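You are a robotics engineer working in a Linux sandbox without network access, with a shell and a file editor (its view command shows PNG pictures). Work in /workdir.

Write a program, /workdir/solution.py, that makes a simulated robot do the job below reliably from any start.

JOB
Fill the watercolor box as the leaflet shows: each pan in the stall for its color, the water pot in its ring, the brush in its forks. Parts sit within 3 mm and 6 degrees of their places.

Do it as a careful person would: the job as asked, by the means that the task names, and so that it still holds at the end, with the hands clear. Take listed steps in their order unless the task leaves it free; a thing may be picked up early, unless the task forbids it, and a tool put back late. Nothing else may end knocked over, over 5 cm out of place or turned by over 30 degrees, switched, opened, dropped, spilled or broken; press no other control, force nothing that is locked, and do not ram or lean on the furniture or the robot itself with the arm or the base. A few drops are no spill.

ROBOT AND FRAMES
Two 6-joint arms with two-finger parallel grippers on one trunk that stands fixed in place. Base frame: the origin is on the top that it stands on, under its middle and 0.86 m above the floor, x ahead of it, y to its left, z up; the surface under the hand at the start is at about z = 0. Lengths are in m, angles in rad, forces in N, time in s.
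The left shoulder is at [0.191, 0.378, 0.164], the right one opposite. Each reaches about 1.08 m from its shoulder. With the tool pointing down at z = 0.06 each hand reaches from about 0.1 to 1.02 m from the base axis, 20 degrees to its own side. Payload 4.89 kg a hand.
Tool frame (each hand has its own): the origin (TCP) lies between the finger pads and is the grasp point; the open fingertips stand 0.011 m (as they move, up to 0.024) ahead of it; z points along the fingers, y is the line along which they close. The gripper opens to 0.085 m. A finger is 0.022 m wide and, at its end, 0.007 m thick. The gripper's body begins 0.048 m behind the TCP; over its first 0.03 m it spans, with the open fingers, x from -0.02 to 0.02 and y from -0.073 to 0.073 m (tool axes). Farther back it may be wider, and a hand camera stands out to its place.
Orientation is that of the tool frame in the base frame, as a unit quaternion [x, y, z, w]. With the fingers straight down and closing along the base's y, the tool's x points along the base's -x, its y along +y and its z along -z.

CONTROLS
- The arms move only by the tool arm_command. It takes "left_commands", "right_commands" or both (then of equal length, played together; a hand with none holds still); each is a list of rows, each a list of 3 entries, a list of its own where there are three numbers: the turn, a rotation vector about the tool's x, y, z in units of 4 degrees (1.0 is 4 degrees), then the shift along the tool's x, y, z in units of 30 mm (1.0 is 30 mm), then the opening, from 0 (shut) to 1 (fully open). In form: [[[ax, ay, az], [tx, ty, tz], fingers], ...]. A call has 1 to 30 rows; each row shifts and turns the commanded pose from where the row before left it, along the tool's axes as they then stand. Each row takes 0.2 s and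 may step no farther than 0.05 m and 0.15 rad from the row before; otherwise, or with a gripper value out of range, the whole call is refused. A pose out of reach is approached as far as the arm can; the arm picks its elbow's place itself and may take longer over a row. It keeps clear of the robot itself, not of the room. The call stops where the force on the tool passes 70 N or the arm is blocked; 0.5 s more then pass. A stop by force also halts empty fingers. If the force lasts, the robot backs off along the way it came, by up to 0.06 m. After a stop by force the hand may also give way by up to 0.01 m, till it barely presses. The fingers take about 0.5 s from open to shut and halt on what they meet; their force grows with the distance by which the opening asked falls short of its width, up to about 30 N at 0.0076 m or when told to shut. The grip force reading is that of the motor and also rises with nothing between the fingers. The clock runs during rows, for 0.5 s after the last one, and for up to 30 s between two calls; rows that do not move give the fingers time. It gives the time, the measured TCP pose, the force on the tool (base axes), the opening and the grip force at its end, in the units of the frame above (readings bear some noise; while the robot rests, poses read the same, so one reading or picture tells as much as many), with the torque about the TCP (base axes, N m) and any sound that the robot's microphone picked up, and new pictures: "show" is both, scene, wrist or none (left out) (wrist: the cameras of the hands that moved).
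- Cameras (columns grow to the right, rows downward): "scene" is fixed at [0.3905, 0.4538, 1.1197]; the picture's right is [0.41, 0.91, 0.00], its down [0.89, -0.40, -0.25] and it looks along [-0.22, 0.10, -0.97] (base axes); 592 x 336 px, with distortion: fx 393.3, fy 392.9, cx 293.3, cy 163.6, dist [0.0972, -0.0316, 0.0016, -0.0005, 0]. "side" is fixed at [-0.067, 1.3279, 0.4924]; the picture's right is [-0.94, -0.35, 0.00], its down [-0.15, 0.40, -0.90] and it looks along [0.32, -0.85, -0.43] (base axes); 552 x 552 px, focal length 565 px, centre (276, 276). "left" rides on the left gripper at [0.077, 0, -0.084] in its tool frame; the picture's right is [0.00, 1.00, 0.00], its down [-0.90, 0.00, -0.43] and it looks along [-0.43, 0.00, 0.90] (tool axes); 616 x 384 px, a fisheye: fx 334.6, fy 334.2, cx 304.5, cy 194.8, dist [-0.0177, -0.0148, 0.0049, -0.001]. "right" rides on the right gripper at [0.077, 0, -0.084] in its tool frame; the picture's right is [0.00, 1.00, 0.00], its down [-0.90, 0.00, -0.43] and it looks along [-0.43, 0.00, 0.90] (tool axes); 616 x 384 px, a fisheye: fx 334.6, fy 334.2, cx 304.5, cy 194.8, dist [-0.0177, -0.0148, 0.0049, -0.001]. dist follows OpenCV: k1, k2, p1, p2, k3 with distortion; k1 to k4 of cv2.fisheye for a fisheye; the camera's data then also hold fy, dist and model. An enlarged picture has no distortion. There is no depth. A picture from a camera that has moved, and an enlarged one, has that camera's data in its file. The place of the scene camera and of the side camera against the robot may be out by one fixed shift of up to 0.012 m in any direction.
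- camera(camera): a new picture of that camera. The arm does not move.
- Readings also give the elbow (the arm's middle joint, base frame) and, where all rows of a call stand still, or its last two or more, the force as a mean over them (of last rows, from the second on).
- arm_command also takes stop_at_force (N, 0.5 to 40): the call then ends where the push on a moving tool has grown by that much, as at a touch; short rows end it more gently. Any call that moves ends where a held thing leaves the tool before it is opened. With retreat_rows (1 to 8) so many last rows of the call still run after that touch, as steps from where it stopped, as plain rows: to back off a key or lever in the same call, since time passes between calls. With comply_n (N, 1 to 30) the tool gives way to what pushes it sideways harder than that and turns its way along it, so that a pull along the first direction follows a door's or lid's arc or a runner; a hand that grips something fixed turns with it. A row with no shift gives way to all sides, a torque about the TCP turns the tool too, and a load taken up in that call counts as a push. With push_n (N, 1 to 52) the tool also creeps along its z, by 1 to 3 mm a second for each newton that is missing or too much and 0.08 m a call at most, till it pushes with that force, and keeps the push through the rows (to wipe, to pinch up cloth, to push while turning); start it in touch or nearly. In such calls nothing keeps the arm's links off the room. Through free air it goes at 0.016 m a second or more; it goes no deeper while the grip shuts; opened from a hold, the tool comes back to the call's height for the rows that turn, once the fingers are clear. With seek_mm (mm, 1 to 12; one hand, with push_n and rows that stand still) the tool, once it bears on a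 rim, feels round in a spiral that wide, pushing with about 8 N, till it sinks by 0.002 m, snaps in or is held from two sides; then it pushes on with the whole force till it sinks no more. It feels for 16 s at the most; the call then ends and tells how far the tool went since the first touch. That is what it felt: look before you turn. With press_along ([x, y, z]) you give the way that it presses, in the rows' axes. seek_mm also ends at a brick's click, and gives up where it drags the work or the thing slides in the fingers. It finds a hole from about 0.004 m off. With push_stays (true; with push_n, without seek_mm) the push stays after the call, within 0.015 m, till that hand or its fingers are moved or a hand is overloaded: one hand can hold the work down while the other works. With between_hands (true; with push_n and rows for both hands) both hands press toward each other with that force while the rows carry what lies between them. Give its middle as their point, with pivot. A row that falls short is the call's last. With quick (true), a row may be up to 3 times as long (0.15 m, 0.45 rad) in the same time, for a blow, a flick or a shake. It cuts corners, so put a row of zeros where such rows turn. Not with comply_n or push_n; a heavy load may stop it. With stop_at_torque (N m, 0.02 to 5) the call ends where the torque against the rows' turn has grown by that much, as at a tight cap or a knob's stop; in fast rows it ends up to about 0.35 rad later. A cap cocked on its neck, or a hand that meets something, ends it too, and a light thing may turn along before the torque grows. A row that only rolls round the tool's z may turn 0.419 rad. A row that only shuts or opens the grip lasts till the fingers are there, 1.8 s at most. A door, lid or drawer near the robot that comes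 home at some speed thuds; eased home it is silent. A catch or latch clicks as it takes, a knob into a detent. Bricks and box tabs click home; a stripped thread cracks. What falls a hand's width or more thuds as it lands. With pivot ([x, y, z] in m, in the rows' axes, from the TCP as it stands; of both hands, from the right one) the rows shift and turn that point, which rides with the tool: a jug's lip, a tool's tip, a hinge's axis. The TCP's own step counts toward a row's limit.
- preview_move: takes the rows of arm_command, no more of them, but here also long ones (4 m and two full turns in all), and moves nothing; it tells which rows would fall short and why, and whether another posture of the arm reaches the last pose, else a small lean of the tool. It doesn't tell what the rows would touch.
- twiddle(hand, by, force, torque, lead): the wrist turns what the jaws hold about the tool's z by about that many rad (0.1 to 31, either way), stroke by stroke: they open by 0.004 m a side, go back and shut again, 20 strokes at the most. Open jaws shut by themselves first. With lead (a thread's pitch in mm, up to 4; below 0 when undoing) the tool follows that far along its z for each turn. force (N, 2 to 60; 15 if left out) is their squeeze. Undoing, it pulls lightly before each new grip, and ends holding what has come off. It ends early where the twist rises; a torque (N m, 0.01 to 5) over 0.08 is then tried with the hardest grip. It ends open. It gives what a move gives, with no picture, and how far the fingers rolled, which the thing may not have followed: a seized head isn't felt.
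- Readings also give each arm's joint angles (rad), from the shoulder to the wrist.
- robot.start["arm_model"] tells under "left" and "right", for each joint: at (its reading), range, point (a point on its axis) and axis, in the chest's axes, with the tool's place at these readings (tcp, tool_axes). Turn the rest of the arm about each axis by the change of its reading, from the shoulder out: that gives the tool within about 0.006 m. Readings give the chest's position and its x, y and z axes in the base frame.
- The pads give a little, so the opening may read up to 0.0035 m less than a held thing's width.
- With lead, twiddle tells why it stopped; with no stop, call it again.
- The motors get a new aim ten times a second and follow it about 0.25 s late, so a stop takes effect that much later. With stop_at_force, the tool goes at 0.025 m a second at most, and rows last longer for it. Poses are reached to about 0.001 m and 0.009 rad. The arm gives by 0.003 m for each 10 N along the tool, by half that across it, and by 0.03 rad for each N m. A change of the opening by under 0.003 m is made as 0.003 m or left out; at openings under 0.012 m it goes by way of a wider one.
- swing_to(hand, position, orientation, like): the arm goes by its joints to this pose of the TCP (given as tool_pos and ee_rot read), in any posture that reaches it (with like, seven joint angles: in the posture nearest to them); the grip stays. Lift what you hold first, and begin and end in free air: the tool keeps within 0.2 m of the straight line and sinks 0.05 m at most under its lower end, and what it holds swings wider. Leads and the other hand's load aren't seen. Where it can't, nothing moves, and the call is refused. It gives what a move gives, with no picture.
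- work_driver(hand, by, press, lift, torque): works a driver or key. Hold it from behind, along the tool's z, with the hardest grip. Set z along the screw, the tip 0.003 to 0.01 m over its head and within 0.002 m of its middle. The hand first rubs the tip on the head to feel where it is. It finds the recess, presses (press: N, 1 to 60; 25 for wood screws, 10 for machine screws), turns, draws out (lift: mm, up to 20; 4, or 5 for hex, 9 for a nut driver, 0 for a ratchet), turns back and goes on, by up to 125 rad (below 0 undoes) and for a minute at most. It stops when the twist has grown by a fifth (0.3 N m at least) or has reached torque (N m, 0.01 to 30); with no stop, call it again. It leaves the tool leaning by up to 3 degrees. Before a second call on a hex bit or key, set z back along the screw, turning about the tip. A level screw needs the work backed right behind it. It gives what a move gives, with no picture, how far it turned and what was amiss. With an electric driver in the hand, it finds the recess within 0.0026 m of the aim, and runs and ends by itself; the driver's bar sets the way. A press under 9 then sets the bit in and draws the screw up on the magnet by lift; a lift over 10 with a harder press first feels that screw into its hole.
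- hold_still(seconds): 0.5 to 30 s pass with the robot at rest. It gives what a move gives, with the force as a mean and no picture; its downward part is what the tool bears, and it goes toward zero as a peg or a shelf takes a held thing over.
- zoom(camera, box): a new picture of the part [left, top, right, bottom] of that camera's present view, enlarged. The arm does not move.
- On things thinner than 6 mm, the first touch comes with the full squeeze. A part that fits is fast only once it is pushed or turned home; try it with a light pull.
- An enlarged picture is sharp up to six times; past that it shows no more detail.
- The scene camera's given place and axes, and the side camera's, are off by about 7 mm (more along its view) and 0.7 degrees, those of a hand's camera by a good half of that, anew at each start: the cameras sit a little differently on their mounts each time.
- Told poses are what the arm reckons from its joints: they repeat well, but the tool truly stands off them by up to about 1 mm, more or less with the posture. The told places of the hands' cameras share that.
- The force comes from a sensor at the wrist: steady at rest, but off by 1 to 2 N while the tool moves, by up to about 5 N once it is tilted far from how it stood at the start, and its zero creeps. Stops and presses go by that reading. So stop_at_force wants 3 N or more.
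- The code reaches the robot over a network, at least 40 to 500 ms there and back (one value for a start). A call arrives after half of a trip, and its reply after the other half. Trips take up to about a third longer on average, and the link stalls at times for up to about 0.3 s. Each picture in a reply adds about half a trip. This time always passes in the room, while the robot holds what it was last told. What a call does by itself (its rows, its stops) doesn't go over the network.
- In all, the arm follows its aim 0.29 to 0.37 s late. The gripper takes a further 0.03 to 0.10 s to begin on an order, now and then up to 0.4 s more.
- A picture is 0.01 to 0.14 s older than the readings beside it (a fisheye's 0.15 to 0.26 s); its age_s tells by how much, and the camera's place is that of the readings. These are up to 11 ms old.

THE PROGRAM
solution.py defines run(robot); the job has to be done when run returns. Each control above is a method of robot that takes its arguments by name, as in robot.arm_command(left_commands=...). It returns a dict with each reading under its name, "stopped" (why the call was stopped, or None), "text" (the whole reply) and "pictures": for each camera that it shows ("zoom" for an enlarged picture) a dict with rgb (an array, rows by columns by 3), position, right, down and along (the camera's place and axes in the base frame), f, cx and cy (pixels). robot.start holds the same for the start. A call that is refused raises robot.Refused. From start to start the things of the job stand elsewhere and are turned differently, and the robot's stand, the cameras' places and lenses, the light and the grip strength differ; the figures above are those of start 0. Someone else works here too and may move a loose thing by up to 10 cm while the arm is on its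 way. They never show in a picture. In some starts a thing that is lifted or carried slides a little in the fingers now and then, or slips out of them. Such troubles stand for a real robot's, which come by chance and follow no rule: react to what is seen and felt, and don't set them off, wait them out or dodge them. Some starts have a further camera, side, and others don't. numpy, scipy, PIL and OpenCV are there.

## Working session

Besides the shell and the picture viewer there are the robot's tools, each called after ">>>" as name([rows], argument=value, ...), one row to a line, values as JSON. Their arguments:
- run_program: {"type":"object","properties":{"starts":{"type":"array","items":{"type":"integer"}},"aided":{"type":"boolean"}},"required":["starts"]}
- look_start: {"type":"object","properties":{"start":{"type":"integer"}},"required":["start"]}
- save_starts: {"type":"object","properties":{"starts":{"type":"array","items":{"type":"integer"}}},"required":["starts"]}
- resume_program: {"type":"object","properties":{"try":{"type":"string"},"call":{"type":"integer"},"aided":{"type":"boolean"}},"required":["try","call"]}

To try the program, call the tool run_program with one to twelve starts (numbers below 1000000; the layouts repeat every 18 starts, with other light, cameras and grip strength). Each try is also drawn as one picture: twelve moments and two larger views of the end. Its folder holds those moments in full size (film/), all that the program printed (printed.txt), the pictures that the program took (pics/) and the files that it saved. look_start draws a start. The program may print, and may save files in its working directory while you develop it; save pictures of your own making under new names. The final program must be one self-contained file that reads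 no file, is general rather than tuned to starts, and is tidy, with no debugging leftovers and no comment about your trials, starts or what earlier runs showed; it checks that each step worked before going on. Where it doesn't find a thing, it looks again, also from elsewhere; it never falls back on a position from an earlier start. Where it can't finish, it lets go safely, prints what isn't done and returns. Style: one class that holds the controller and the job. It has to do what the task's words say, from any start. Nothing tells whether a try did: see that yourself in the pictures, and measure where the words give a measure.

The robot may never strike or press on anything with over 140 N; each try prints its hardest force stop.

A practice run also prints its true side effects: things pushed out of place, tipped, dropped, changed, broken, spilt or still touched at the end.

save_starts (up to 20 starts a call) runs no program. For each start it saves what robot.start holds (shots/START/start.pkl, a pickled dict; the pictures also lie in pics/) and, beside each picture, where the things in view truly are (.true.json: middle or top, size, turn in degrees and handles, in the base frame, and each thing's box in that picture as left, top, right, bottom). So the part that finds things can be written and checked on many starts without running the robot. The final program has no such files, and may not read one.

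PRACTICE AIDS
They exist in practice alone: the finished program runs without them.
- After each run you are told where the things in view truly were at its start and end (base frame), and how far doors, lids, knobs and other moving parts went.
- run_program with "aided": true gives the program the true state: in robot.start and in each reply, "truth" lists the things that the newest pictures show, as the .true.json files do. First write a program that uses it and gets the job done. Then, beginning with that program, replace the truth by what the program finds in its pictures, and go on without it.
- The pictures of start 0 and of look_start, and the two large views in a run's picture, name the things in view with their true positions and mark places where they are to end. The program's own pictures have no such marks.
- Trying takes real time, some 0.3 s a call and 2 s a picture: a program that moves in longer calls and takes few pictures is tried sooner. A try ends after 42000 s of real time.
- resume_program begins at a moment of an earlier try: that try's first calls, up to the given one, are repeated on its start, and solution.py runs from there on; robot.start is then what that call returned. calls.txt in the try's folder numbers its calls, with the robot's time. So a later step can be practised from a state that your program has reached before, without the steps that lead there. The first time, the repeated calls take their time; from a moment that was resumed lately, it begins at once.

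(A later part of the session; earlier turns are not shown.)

```bash
cd /workdir && ls && wc -l job.py job_v7.py solution.py && diff job_v7.py job.py
```

```text
__pycache__
a1.py
b1.py
ba.py
bb.py
bb2.py
bb3.py
bench.py
bench2.py
br.py
c1.py
c2.py
c3.py
c4.py
ca1.py
ca2.py
ca3.py
ca4.py
cal.pkl
col.pkl
col1.py
col2.py
col3.pkl
col3.py
core0.py
d1.py
data.py
dev.py
devrun.py
e1.py
e2.py
e3.py
e4.py
e5.py
e6.py
eq.py
eq2.py
eq3.py
g1.py
g2.pkl
g2.py
g3.pkl
g3.py
g4.pkl
g4.py
g5.py
g6.py
g7.py
g8.py
he0.npy
job.py
job_perc.py
job_v1.py
job_v2.py
job_v3.py
job_v4.py
job_v5.py
job_v6.py
job_v7.py
lib.py
m1.py
m2.py
mk.sh
mont.py
p1.py
p2.py
p3.py
pics
potset.pkl
potset.py
pv.py
rim.py
rim2.py
rim3.py
rj.py
rp.py
runs
sc.py
sc2.py
sheet.py
shots
show.py
sight.pkl
solution.py
start0
t1.py
t1.sh
t1s.py
t_seek.py
tr.py
v0.py
viz
  1491 job.py
  1453 job_v7.py
  1453 solution.py
  4397 total
336,337c336,337
<         # Learnt on the way: the camera's true place, the light, and where the jaws' middle is.
<         self.camera_fix = np.eye(4)
---
>         # Learnt on the way: how the camera and the joints are out, the light, the jaws' middle.
>         self.camera_fix, self.joint_errors = np.eye(4), np.zeros(4)
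354c354
<         return pose(self.state[f"{hand}_tool_pos"],
---
>         told = pose(self.state[f"{hand}_tool_pos"],
355a356,363
>         return self.trued(told) if hand == "left" else told
> 
>     def trued(self, told):
>         """Where the tool stands, given the pose that the arm reckons from its joints."""
>         error = np.eye(4)
>         for (point, axis), angle in zip(self.posture(told[None]).joints, self.joint_errors):
>             error = error @ pose(point[0], turn(angle * axis[0])) @ pose(-point[0])
>         return error @ told
387a396,397
>             joints=[(shoulder, aside), (shoulder + UPPER_ARM * upper, aside), (bend, aside),
>                     (wrist, link)],
516a527
>         told = pose(picture["position"], Rotation.from_matrix(axes).as_matrix())
518,520c529,530
<             rgb=rgb, labels=None, grain=None, focal=picture["f"],
<             camera=pose(picture["position"], Rotation.from_matrix(axes).as_matrix()),
<             centre=np.array([picture["cx"], picture["cy"]]),
---
>             rgb=rgb, labels=None, grain=None, told=told, camera=self.camera(told),
>             focal=picture["f"], centre=np.array([picture["cx"], picture["cy"]]),
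522a533,536
>     def camera(self, told):
>         """Where the hand camera stands, given the pose that its picture tells."""
>         return self.trued(told @ np.linalg.inv(CAMERA)) @ CAMERA @ self.camera_fix
> 
585c599,600
<     def eye(self, view, frame=np.eye(4)):
---
>     @staticmethod
>     def eye(view, frame=np.eye(4)):
587c602
<         return (np.linalg.inv(frame) @ view.camera @ self.camera_fix)[:3, 3]
---
>         return (np.linalg.inv(frame) @ view.camera)[:3, 3]
593,594c608,610
<     def project(self, view, points):
<         local = apply(np.linalg.inv(view.camera @ self.camera_fix), points)
---
>     @staticmethod
>     def project(view, points):
>         local = apply(np.linalg.inv(view.camera), points)
597c613,614
<     def on_level(self, view, pixels, height):
---
>     @staticmethod
>     def on_level(view, pixels, height):
599,601c616,618
<         camera = view.camera @ self.camera_fix
<         rays = np.c_[(pixels - view.centre) / view.focal, np.ones(len(pixels))] @ camera[:3, :3].T
<         return camera[:3, 3] + rays * (height - camera[2, 3]) / np.minimum(rays[:, 2:], -0.05)
---
>         axes, eye = view.camera[:3, :3], view.camera[:3, 3]
>         rays = np.c_[(pixels - view.centre) / view.focal, np.ones(len(pixels))] @ axes.T
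>         return eye + rays * (height - eye[2]) / np.minimum(rays[:, 2:], -0.05)
900a918,923
>     def rivals(self, part, where):
>         """The other parts that are thought to fill the space that a part would at this pose."""
>         body = (where @ part.kind.body)[None, None]
>         return [other for other in self.parts if other is not part and other.pose is not None
>                 and clearance(body, [other.pose @ other.kind.body], MM)[0] < -5]
> 
904,907c927,928
<         others = [other.pose @ other.kind.body for other in self.parts
<                   if other is not part and other.pose is not None
<                   and other.kind is not POT and other.score > 0.6]
<         sunk = clearance(body, [*self.box @ GROUNDS, *others], MM)[0] < -5
---
>         sunk = clearance(body, self.box @ GROUNDS, MM)[0] < -5 or any(
>             other.kind is not POT and other.score > 0.6 for other in self.rivals(part, where))
970c991
<         """Sets the box's pose and the camera's place on the hand so that the sightings agree."""
---
>         """Sets the box's pose and the camera's and joints' errors so that the sightings agree."""
973c994,1000
<         spread = np.repeat([0.02, 0.001, 0.05, 0.004, 0.008], [3, 2, 1, 3, 3])
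---
>         spread = np.repeat([0.02, 0.001, 0.05, 0.004, 0.008, 0.0015], [3, 2, 1, 3, 3, 4])
> 
>         def assume(step):
>             self.camera_fix, self.joint_errors = nudge(step[6:12]), step[12:]
>             for view, _ in sightings:
>                 view.camera = self.camera(view.told)
>             return self.box @ nudge(step[:6])
976,977c1003
<             self.camera_fix = nudge(step[6:])
<             placed = apply(self.box @ nudge(step), corners)
---
>             placed = apply(assume(step), corners)
982,984c1008,1009
<         solution = least_squares(misses, np.zeros(12), loss="soft_l1", x_scale=MM).x
<         self.camera_fix = nudge(solution[6:])
<         self.shift_box(self.box @ nudge(solution))
---
>         solution = least_squares(misses, np.zeros(16), loss="soft_l1", x_scale=MM).x
>         self.shift_box(assume(solution))
995c1020
<         """Looks for the box round the arm, then from all sides to tune the camera."""
---
>         """Looks for the box round the arm, then from all sides to calibrate."""
1143c1168
<         """Finds roughly where the parts lie, and looks closer at those in doubt."""
---
>         """Finds roughly where the parts lie, looks closer at those in doubt, seeks the rest."""
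1153a1179,1189
>         for part in self.parts:
>             if part.pose is None:
>                 self.locate(part)
> 
>     def check_rivals(self, part, where):
>         """Forgets loose parts that were thought to lie at this pose but don't show from here."""
>         for other in self.rivals(part, where):
>             if not other.done:
>                 view = self.look(self.surround(other, other.pose, 15 * MM))
>                 if self.fit_part(other, other.pose, [view])[1] < 0.4:
>                     other.pose, other.score = None, 0
1160a1197,1198
>         if views:
>             self.check_rivals(part, guess)
1220c1258
<         return (np.linalg.norm(error[:2, 3]) < 2.6 * MM and rise < 2.7 * MM
---
>         return (np.linalg.norm(error[:2, 3]) < 3 * MM and rise < 2.7 * MM
```

```bash
cd /workdir && cat job.py | sed -n 1,520p
```

```text
"""Fills the watercolor box as its leaflet shows, with the left arm and its hand camera.

The box and the parts are found by fitting their outlines to enlarged pictures. Each part is
measured from two sides, taken by a grasp that also suits its seat, measured again in the fingers,
lowered by feel and then checked in its seat. After a mishap it is sought and taken anew.

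Poses are 4 x 4 matrices. A block is a 4 x 4 matrix that maps the cube [-1, 1]^3 onto a cuboid.
The box frame has its origin in the middle of the tray's floor, x toward the lid and z up.
A score is the share of an outline that the pictures bear out, from 0 to 1.
"""
import functools
import itertools
from types import SimpleNamespace

import cv2
import numpy as np
from scipy.ndimage import gaussian_filter1d
from scipy.optimize import least_squares
from scipy.spatial.transform import Rotation, Slerp

MM = 0.001
UP = np.array([0.0, 0.0, 1.0])
CUBE = np.array(list(itertools.product((-1.0, 1.0), repeat=3)))


# ---------------------------------------------------------------------- poses

def unit(vectors):
    return vectors / np.maximum(np.linalg.norm(vectors, axis=-1, keepdims=True), 1e-15)


def turn(rotation_vector):
    return Rotation.from_rotvec(rotation_vector).as_matrix()


def pose(position=(0, 0, 0), axes=np.eye(3)):
    matrix = np.eye(4)
    matrix[:3, :3], matrix[:3, 3] = axes, position
    return matrix


def spin(x=0, y=0, z=0):
    """A pure turn about x, then y, then z, in degrees."""
    return pose(axes=Rotation.from_euler("xyz", (x, y, z), degrees=True).as_matrix())


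def nudge(step):
    """The pose that a shift and a rotation vector make."""
    return pose(step[:3], turn(step[3:6]))


def offset(first, second):
    """The step that nudges the first pose to the second."""
    step = np.linalg.inv(first) @ second
    return np.r_[step[:3, 3], Rotation.from_matrix(step[:3, :3]).as_rotvec()]


def levelled(where, height):
    """A pose set upright at this height."""
    yaw = np.degrees(np.arctan2(where[1, 0], where[0, 0]))
    return pose((*where[:2, 3], height)) @ spin(z=yaw)


def raised(poses, height):
    return pose(height * UP) @ poses


def apply(poses, points):
    return points @ np.swapaxes(poses[..., :3, :3], -1, -2) + poses[..., None, :3, 3]


def apart(first, second):
    """Distance and angle between poses."""
    step = np.linalg.inv(first) @ second
    return (np.linalg.norm(step[..., :3, 3], axis=-1),
            Rotation.from_matrix(step[..., :3, :3]).magnitude())


def pointing_down(yaw, lean):
    """The tool turned by yaw and leaning about its closing axis; lean > 0 lifts the camera."""
    return spin(y=lean, z=yaw) @ spin(y=180)


def best(scored):
    """Of (thing, score) pairs, the one with the highest score."""
    return max(scored, key=lambda pair: pair[1], default=(None, 0))


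# ---------------------------------------------------------------------- shapes, given in mm

def block(x, y, z):
    """The block that spans three ranges."""
    spans = MM * np.array([x, y, z])
    return pose(spans.mean(1), np.diag(np.ptp(spans, axis=1) / 2))


def rounded(x, y, z, radius):
    """Corner points of a block with rounded edges."""
    inner = [(low + radius, high - radius) for low, high in (x, y, z)]
    bulges = unit(np.array(list(itertools.product((0, 1), repeat=3))[1:]) * CUBE[:, None])
    return (apply(block(*inner), CUBE)[:, None] + MM * radius * bulges).reshape(-1, 3)


def circle(radius, height):
    angles = np.linspace(0, 2 * np.pi, 36, endpoint=False)
    return MM * np.c_[radius * np.cos(angles), radius * np.sin(angles), np.full(36, height)]


def rod(*rings):
    """Points on a round rod along y with these (radius, y) rings."""
    return np.concatenate([circle(*ring)[:, [0, 2, 1]] for ring in rings])


def rectangle(x, y):
    return MM * np.array([(x[0], y[0], 0), (x[1], y[0], 0), (x[1], y[1], 0), (x[0], y[1], 0)])


def grid(x, y, z):
    return MM * np.array(list(itertools.product(x, y, z)))


# ---------------------------------------------------------------------- gaps and grasps

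def separation(first, second):
    """How far blocks stand apart along their best separating axis; below 0 if they overlap."""
    edges = np.swapaxes(np.concatenate([first[:, :3, :3], second[:, :3, :3]], 2), 1, 2)
    crossed = np.cross(edges[:, :3, None], edges[:, None, 3:]).reshape(-1, 9, 3)
    axes = unit(np.concatenate([edges, crossed + 1e-13], 1))
    between = np.abs(axes @ (first - second)[:, :3, 3:])[..., 0]
    return (between - np.abs(axes @ np.swapaxes(edges, 1, 2)).sum(2)).max(1)


def clearance(blocks, obstacles, margins):
    """For each set of blocks, its least gap to the obstacles in shares of their margins, to 1."""
    shares = np.ones(blocks.shape[:2])
    for obstacle, margin in zip(obstacles, np.broadcast_to(margins, len(obstacles))):
        halves = np.linalg.norm(obstacle[:3, :3], axis=0)
        local = np.abs((np.linalg.inv(obstacle)[:3] * halves[:, None]) @ blocks)
        near = (local[..., 3] - local[..., :3].sum(-1) - halves).max(-1) < shares * margin
        if near.any():
            gaps = separation(blocks[near], np.tile(obstacle, (near.sum(), 1, 1)))
            shares[near] = np.minimum(shares[near], gaps / margin)
    return shares.min(1)


def off_segment(points, start, end):
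    """For each set of points, their distances from its line segment."""
    way, offsets = (end - start)[:, None], points - start[:, None]
    share = np.clip((offsets * way).sum(2) / (way * way).sum(2), 0, 1)[..., None]
    return np.linalg.norm(offsets - share * way, axis=2)


def hidden(eye, points, blocks):
    """Which points lie behind or in one of the blocks, seen from the eye."""
    inverse = np.linalg.inv(blocks)
    start = apply(inverse, eye[None])
    way = apply(inverse, points) - start + 1e-12
    low, high = (-1 - start) / way, (1 - start) / way
    enter, leave = np.minimum(low, high).max(2), np.maximum(low, high).min(2)
    return ((enter < leave) & (enter < 1) & (leave > 0)).any(0)


def fingertip(width):
    """How far the fingertips, which swing on links, stand ahead of the TCP at this opening."""
    link = 0.057
    return 0.024 - link + np.sqrt(link ** 2 - (width / 2 - 0.005) ** 2)


def holds(*grips):
    """Tool poses in a part's frame that hold it, their widths and how poor each hold is.

    A grip is a frame with y across the jaws, the width, points on the face that the pads bear on,
    and how many of them make a full hold.
    """
    turns = np.array([spin(y=angle) for angle in range(0, 360, 5)])
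    found = []
    for frame, width, points, enough in grips:
        tip = fingertip(width)
        shifts = np.array([pose((MM * aside, 0, MM * deep - tip))
                           for aside in range(-12, 13, 3) for deep in np.arange(-12, 9, 1.25)])
        tools = (turns[:, None] @ shifts).reshape(-1, 4, 4)
        x, _, z = apply(np.linalg.inv(tools), points).T
        covered = (np.abs(x) < 10.5 * MM) & (z < tip - 0.5 * MM)
        share = covered.sum(0) / enough
        aside = points[:, 0] @ covered / np.maximum(covered.sum(0), 1)
        poor = 4 * np.maximum(0, 1 - share) ** 2 + 0.5 * (aside / (6 * MM)) ** 2
        usable = (share > 0.3) & (poor < 3)
        found.append((frame @ tools[usable], np.full(usable.sum(), width), poor[usable]))
    tools, widths, poor = map(np.concatenate, zip(*found))
    return SimpleNamespace(tools=tools, widths=widths, poor=poor)


# ---------------------------------------------------------------------- the leaflet and the box

# The leaflet's rows in the order of its steps, each from the ring's end: x in the box, colors.
ROWS = ((31, ("purple", "pink", "red", "orange", "yellow")),
        (-31, ("black", "brown", "green", "teal", "blue")))
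# A fork stands at the end of stalls 0 and 3, so they are filled first, by the pans' long sides.
STALL_ORDER = (0, 3, 1, 2, 4)

# Colors as log(red / green) and log(blue / green) under white light.
TINTS = {"purple": (0.36, 0.68), "pink": (0.48, 0.22), "red": (1.05, -0.09),
         "orange": (0.57, -0.68), "yellow": (0.09, -1.15), "brown": (0.35, -0.22),
         "green": (-0.38, -0.75), "teal": (-0.82, 0.03), "blue": (-0.2, 0.73),
         "grey": (0.0, 0.0), "black": (0.0, 0.0), "wood": (0.15, -0.22), "oak": (0.24, -0.42)}

# The box's floor above the table, and the outlines of its tray, its open lid and the lid's wells.
FLOOR_HEIGHT = 12 * MM
RIM = rectangle((-59.5, 59.5), (-105.4, 105.4))
RIM_HEIGHT = 4 * MM
LID = rectangle((66.35, 160.3), (-108, 108))
WELLS = [rectangle((75.2, 153.35), (y - 30.07, y + 30.07)) for y in (-68.2, 0, 68.2)]

# What parts lie on: the table, the board under the box, and the floor of the tray and the lid.
BOARD = block((-71, 170), (-310, 310), (-40, -4))
GROUNDS = np.array([block((-900, 900), (-900, 900), (-90, -12)), BOARD,
                    block((-62, 161), (-108, 108), (-9, 0.5))])
# What stands on the tray: the stalls' walls, the ring, the forks and the brush's end stops.
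FIXTURES = np.array(
    [block((-62, 62), (-108, 108), (-9, 5.5)), block((1.5, 46.5), (-97.5, -52.5), (0, 8))]
    + [block((-8, 8), (y - 2.5, y + 2.5), (0, 20)) for y in (-20, 45)]
    + [block((-8, 8), (y - 1.3, y + 1.3), (0, 18)) for y in (-48, 73.3)])
# Beyond the board stand the leaflet and other things; the hand keeps out of there if it can.
SURROUNDINGS = np.array(
    [block((215, 600), (-600, 600), (-12, 90)),
     pose((0.198, 0, -0.012)) @ spin(y=27) @ block((0, 300), (-600, 600), (0, 300))]
    + [spin(z=z) @ pose((0.365, 0, -0.012)) @ spin(y=25) @ block((0, 300), (-600, 600), (0, 150))
       for z in (90, -90)])

# ---------------------------------------------------------------------- the parts

# All kinds of part have:
#   body     the block that holds the part
#   skin     points that have the part's color
#   area     how large (mm^2) its patch of color may be, seen from above
#   rests    the ways in which it may lie, the likeliest first
#   shapes   ways of lying that show no color, each with the outline that is then on top
#   alike    the turns that leave it as it was
#   grasps   the ways to hold it
#   stages   the ways in which it may be set down, to be taken anew
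#   drop     how high over its seat it is let go
# Their other entries are the solids and edges that are fitted to the pictures.
UNDERSIDE = rectangle((-17.7, 17.7), (-11.7, 11.7)) - 7.7 * MM * UP
PAN = SimpleNamespace(
    body=block((-18, 18), (-12, 12), (-8, 8)),
    cup=block((-18, 18), (-12, 12), (-8, 4.3)),
    shell=rounded((-18, 18), (-12, 12), (-8, 4.3), 0.9),
    shell_core=block((-17.7, 17.7), (-11.7, 11.7), (-8, 4.1)),
    paint=np.maximum(rounded((-17.3, 17.3), (-11.3, 11.3), (2.9, 8), 1.4), (-1, -1, 4.3 * MM)),
    paint_core=block((-18, 18), (-12, 12), (4.4, 8.5)),
    skin=np.r_[grid(range(-14, 15, 4), range(-9, 10, 3), [8]),
               grid((-17.3, 17.3), range(-9, 10, 2), [6.5]),
               grid(range(-15, 16, 2), (-11.3, 11.3), [6.5])],
    area=(25, 1300),
    rests=[spin(), spin(x=25), spin(x=-25), spin(y=25), spin(y=-25), spin(z=90),
           spin(x=90), spin(x=-90), spin(y=90, z=90), spin(y=-90, z=90),
           spin(x=135), spin(x=-135)],
    shapes=[(spin(x=180), UNDERSIDE)],
    alike=np.array([spin(), spin(z=180)]),
    grasps=holds((spin(), 24 * MM, grid(range(-17, 18), [0], range(-7, 5)), 60),
                 (spin(z=90), 36 * MM, grid(range(-11, 12), [0], range(-7, 5)), 60),
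                 (spin(x=90), 16 * MM, grid(range(-16, 17), [0], range(-10, 11)), 90)),
    stages=[spin(), spin(x=90), spin(y=90)],
    drop=1.5 * MM)
POT = SimpleNamespace(
    body=block((-19, 19), (-19, 19), (-17, 17)),
    wall=np.concatenate([circle(19, -17), circle(19, 16), circle(17.5, 17)]),
    rims=[circle(15.95, 16), circle(17.47, 17), circle(18.97, 16)],
    floor=circle(15.95, -14.3),
    foot=circle(19, -17),
    skin=grid([0], [0], [17]),
    area=(250, 1600),
    rests=[spin(), *(spin(x=x, z=z) for x in (90, 25, 55) for z in range(0, 360, 45)),
           spin(x=180)],
    shapes=[(spin(), circle(18, 17)), (spin(x=180), circle(19, -17)),
            *((spin(x=x), rectangle((-19, 19), (-17, 17))[:, [0, 2, 1]]) for x in (90, -90))],
    alike=np.array([spin(z=z) for z in range(0, 360, 15)]),
    grasps=holds((spin(), 38 * MM, grid(range(-3, 4), [0], range(-15, 16)), 90)),
    stages=[spin(), spin(x=90)],
    drop=1.0 * MM)
BRUSH = SimpleNamespace(
    body=block((-4.5, 4.5), (-58, 58), (-4.5, 4.5)),
    core=block((-3.1, 3.1), (-30, 53), (-3.1, 3.1)),
    handle=rod((4.5, -18.5), (4.5, 52.5), (3, 57.2), (0.5, 57.6)),
    joint=rod((4.5, -18.5)),
    ferrule=rod((3.5, -39), (4.4, -18.5)),
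    skin=grid((-2, 2), range(-14, 54, 2), (-2, 2)),
    area=(200, 2600),
    rests=[spin(z=90), spin(z=-90)],
    shapes=[],
    alike=np.array([spin()]),
    grasps=holds(*[(spin(z=z), 9 * MM, grid(range(-15, 16), [0], (-2, -1)), 14)
                   for z in (90, -90)]),
    stages=[spin()],
    drop=3.5 * MM)

# ---------------------------------------------------------------------- the robot and its ways

# The arm's links, from the shoulder out, and how far its wrist lies beside its base.
UPPER_ARM, FOREARM, WRIST_LINK, HAND_LENGTH, WRIST_OFFSET = 0.425, 0.392, 0.1, 0.242, 0.134
# The hand camera in the tool frame, and balls (x, y, z, radius) that stand for the hand.
CAMERA = pose((0.077, 0, -0.084), turn([0, -0.4456, 0])) @ spin(z=90)
HAND_BALLS = MM * np.array(
    [(0, 0, z, 40) for z in (-290, -242, -210, -180, -150, -125)]
    + [(83, 0, -104, 20), (-45, 0, -105, 20)]
    + [(0, side * y, z, radius) for side in (-1, 1)
       for y, z, radius in ((58, -75, 22), (58.5, -40, 22), (48.5, 5, 13))])
FULLY_OPEN = 85 * MM
HOVER = 35 * MM
# How far the fingers may stand off a part on their way down, and how poor each choice is.
GAPS = {6 * MM: 0, 2.5 * MM: 1, 0.8 * MM: 5}
ATTEMPTS = 7

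# The spots in the box frame round which parts are sought, from high above and from close by.
SURVEYED = MM * np.array([(50, 240, 0), (50, -240, 0), (50, 0, 0), (-40, 280, 0), (-40, -280, 0),
                          (150, 180, 0), (150, -180, 0), (100, 340, 0), (100, -340, 0)])
COMBED = grid((-10, 110), (-220, -110, 0, 110, 220), [0])
# Cosines of angles to the vertical: of a slanting view, and of a part that lies upside down.
SLANT = 0.75
OVERTURNED = -0.6
# How far (mm) from an outline its edges are sought, pass by pass; the cell of a level grid.
REACHES = (5, 3, 2, 1.3, 0.8, 0.5)
CELL = 1.25 * MM


class Job:
    """The arm's controller, the reading of its pictures and the job itself."""

    def __init__(self, robot):
        self.robot = robot
        self.state = robot.start
        self.lens = robot.start["pictures"]["left"]
        self.base = np.add(robot.start["arm_model"]["left"]["point"][0],
                           robot.start["chest position"])
        self.width = FULLY_OPEN
        # Learnt on the way: how the camera and the joints are out, the light, the jaws' middle.
        self.camera_fix, self.joint_errors = np.eye(4), np.zeros(4)
        self.cast, self.white = np.zeros(2), 200.0
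        self.off_centre = 0.0
        self.box = None
        self.held = None
        self.tried = []
        seats = [(f"{colors[stall]} pan", PAN, colors[stall], (x, 28 * stall - 28, 8))
                 for x, colors in ROWS for stall in STALL_ORDER]
        seats += [("water pot", POT, "grey", (24, -75, 17)),
                  ("brush", BRUSH, "red", (0, 13.4, 16.5))]
        self.parts = [SimpleNamespace(name=name, kind=kind, tint=tint, pose=None, score=0,
                                      seat=pose(MM * np.array(seat)), done=False)
                      for name, kind, tint, seat in seats]

    # ------------------------------------------------------------------ the arm's shape

    def tool(self, hand="left"):
        told = pose(self.state[f"{hand}_tool_pos"],
                    Rotation.from_quat(self.state[f"{hand}_ee_rot"]).as_matrix())
        return self.trued(told) if hand == "left" else told

    def trued(self, told):
        """Where the tool stands, given the pose that the arm reckons from its joints."""
        error = np.eye(4)
        for (point, axis), angle in zip(self.posture(told[None]).joints, self.joint_errors):
            error = error @ pose(point[0], turn(angle * axis[0])) @ pose(-point[0])
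        return error @ told

    @staticmethod
    def hand(width):
        """The blocks of the hand in the tool frame: pads, fingers, body, wrist and camera."""
        half, tip = width / 2 / MM, fingertip(width) / MM
        pieces = ((11, 7.5, 0, 38), (11, 15, 10, 38), (18, 31, 34, 62))
        fingers = [block((-x, x), (side * half, side * (half + thick)), (tip - far, tip - near))
                   for x, thick, near, far in pieces for side in (-1, 1)]
        return np.array(fingers + [block((-20, 20), (-72, 72), (-105, -52)),
                                   block((-40, 40), (-40, 40), (-290, -90)),
                                   block((-56, 102), (-20, 20), (-128, -84))])

    def posture(self, tools):
        """The links of the arm, elbow up, at these tool poses."""
        across, along = tools[:, :3, 0], tools[:, :3, 2]
        wrist = tools[:, :3, 3] - HAND_LENGTH * along
        x, y, _ = (wrist - self.base).T
        heading = np.arctan2(y, x) + np.arcsin(np.minimum(1, WRIST_OFFSET / np.hypot(x, y)))
        ahead = np.c_[np.cos(heading), np.sin(heading), np.zeros(len(tools))]
        aside = np.cross(ahead, UP)
        link = unit(np.cross(aside, along))
        bend = wrist - WRIST_LINK * link
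        out, up = ((bend - self.base) * ahead).sum(1), (bend - self.base)[:, 2]
        span = np.hypot(out, up)
        cosine = (UPPER_ARM ** 2 + span ** 2 - FOREARM ** 2) / (2 * UPPER_ARM * span)
        lift = np.arctan2(out, up) - np.arccos(np.clip(cosine, -1, 1))
        upper = ahead * np.sin(lift)[:, None] + UP * np.cos(lift)[:, None]
        roll = np.arctan2((np.cross(link, across) * along).sum(1), -(link * across).sum(1))
        base = np.broadcast_to(self.base, aside.shape)
        shoulder = base + 0.138 * aside
        return SimpleNamespace(
            link=link, roll=roll,
            joints=[(shoulder, aside), (shoulder + UPPER_ARM * upper, aside), (bend, aside),
                    (wrist, link)],
            possible=((np.hypot(x, y) > 0.15) & (span > 0.151) & (span < 0.8)
                      & (np.abs(roll) < 2.98) & (np.abs(heading) < 2.9)),
            wrist=np.stack([wrist - 0.12 * link, bend - 0.147 * aside, bend - 0.1 * aside], 1),
            body=[(base - 0.13 * UP, base + 0.02 * UP, 0.064),
                  (base + 0.04 * aside, base + 0.163 * aside, 0.04),
                  (shoulder, shoulder + 0.4 * upper, 0.052)])

    def leeway(self, tools):
        """How far the hand and wrist stay from where the arm would meet the robot itself."""
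        arm = self.posture(tools)
        centres = np.concatenate([apply(tools, HAND_BALLS[:, :3]), arm.wrist], 1)
        radii = np.r_[HAND_BALLS[:, 3], 0.04, 0.04, 0.04]
        gaps = [(off_segment(centres, start, end) - radius - radii).min(1)
                for start, end, radius in arm.body]
        joints = np.concatenate([arm.wrist, arm.body[-1][1][:, None]], 1)
        off_trunk = np.linalg.norm(joints[..., :2], axis=2).min(1) - 0.16
        return np.where(arm.possible, np.minimum(np.min(gaps, 0) - 0.032, off_trunk), -1)

    # ------------------------------------------------------------------ moving

    def obstacles(self, but=None):
        """The blocks of the grounds, the fixtures and the parts, and the margins they want."""
        parts = [part for part in self.parts if part is not but and part.pose is not None]
        fixed = [*self.box @ GROUNDS, *self.box @ FIXTURES]
        return (fixed + [part.pose @ part.kind.body for part in parts],
                [2.5 * MM] * len(fixed) + [(2.5 if part.done else 7) * MM for part in parts])

    def room(self, tools):
        """The share of a wide berth that the hand and its load have at these poses."""
        blocks = self.hand(self.state["left_opening"])
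        if self.held:
            blocks = np.array([*blocks, self.held.pose @ self.held.part.kind.body])
        if self.box is None:
            obstacles = [block((-900, 900), (-900, 1500), (0, 265))]
        else:
            things, _ = self.obstacles(self.held and self.held.part)
            obstacles = [*things, *self.box @ SURROUNDINGS]
        return clearance(tools[:, None] @ blocks, obstacles, 10 * MM)

    def travel(self, tools):
        """A measure of the way from the present pose to these."""
        here = self.tool()
        return (np.abs(self.posture(tools).roll - self.posture(here[None]).roll)
                + 3 * np.linalg.norm(tools[:, :3, 3] - here[:3, 3], axis=1))

    def arc(self, ends, rise, righting, radius):
        """Poses that lead round the arm's base; midway the tool rises, rights and keeps out."""
        share = np.linspace(0, 1, 50)[:, None]
        hump = np.minimum(1, 2.5 * np.sin(np.pi * share))

        def between(pair):
            return pair[0] * (1 - share) + pair[1] * share

        def turned(angles, vectors):
            return np.einsum("nij,nj->ni", turn(angles * UP), vectors)

        x, y, z = ends[:, :3, 3].T - self.base[:, None]
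        bearings, radii = np.arctan2(y, x), between(np.hypot(x, y))
        places = np.c_[radii + np.maximum(0, radius - radii) * hump, 0 * share,
                       between(z) + rise * hump]
        leans = between(turned(-bearings[:, None], ends[:, :3, 2]))
        along = unit(turned(between(bearings), leans * (1 - righting * hump * (1, 1, 0))))
        tools = np.tile(np.eye(4), (len(share), 1, 1))
        tools[:, :3, 2], tools[:, :3, 3] = along, self.base + turned(between(bearings), places)
        link, roll = self.posture(tools).link, between(self.posture(ends).roll)
        tools[:, :3, 0] = -link * np.cos(roll) - np.cross(link, along) * np.sin(roll)
        tools[:, :3, 1] = np.cross(along, tools[:, :3, 0])
        return tools

    def route(self, goal):
        """The lowest free way to a pose, or None."""
        ends = np.array([self.tool(), goal])
        leeway, room = min(0, self.leeway(ends).min()) - 2 * MM, self.room(ends).min() - 0.15
        for shape in itertools.product((0, 0.02, 0.05, 0.12, 0.2), (0, 1), (0, 0.26, 0.32)):
            tools = self.arc(ends, *shape)
            if self.leeway(tools).min() >= leeway and self.room(tools).min() >= room:
                return tools
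        return None

    def command(self, steps, hand="left", **options):
        """Plays steps of the tool; ends with an error if the load is lost on the way."""
        opening = self.width / FULLY_OPEN if hand == "left" else 1.0
        rows = [[(Rotation.from_matrix(step[:3, :3]).as_rotvec() / np.radians(4)).tolist(),
                 (step[:3, 3] / 0.03).tolist(), float(np.clip(opening, 0, 1))] for step in steps]
        self.state = self.robot.arm_command(**{f"{hand}_commands": rows}, **options)
        if self.held:
            part = self.held.part
            part.pose = self.tool() @ self.held.pose
            if not -4 * MM < self.state["left_opening"] - self.held.width < 2 * MM:
                part.pose[2, 3] = min(part.pose[2, 3], FLOOR_HEIGHT + 12 * MM)
                self.held = None
                raise RuntimeError("it isn't held as it should be")

    def move(self, poses, hand="left", stride=0.04, **options):
        """Leads the tool through the poses; tells whether it got to the end without a stop."""
        poses = np.array([self.tool(hand), *poses])
        distances, angles = apart(poses[:-1], poses[1:])
        times = np.r_[0, np.cumsum(np.maximum(distances, angles / 3) / stride + 1e-9)]
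        ticks = np.linspace(0, times[-1], int(np.ceil(times[-1])) + 1)[1:]
        places = np.transpose([np.interp(ticks, times, column) for column in poses[:, :3, 3].T])
        turns = Slerp(times, Rotation.from_matrix(poses[:, :3, :3]))(ticks).as_matrix()
        waypoints = [pose(*waypoint) for waypoint in zip(places, turns)] + [poses[-1]] * 2
        for first in range(0, len(waypoints), 30):
            leg = np.array([self.tool(hand), *waypoints[first:first + 30]])
            self.command(np.linalg.inv(leg[:-1]) @ leg[1:], hand, **options)
            distance, angle = apart(leg[-1], self.tool(hand))
            if self.state["stopped"] or distance > 5 * MM or angle > 0.025:
                return False
        return True

    def go(self, goal):
        """Moves to a pose, feeling the way if it leads close by things."""
        route = self.route(goal)
        if route is None:
            raise RuntimeError("the hand has no free way there")
        guard = {"stop_at_force": 10} if self.room(route).min() < 0 else {}
        if not self.move(route, **guard):
            raise RuntimeError("the hand didn't get there")

    def grip(self, width):
        self.width = width
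        self.command([np.eye(4)] * 3)
```

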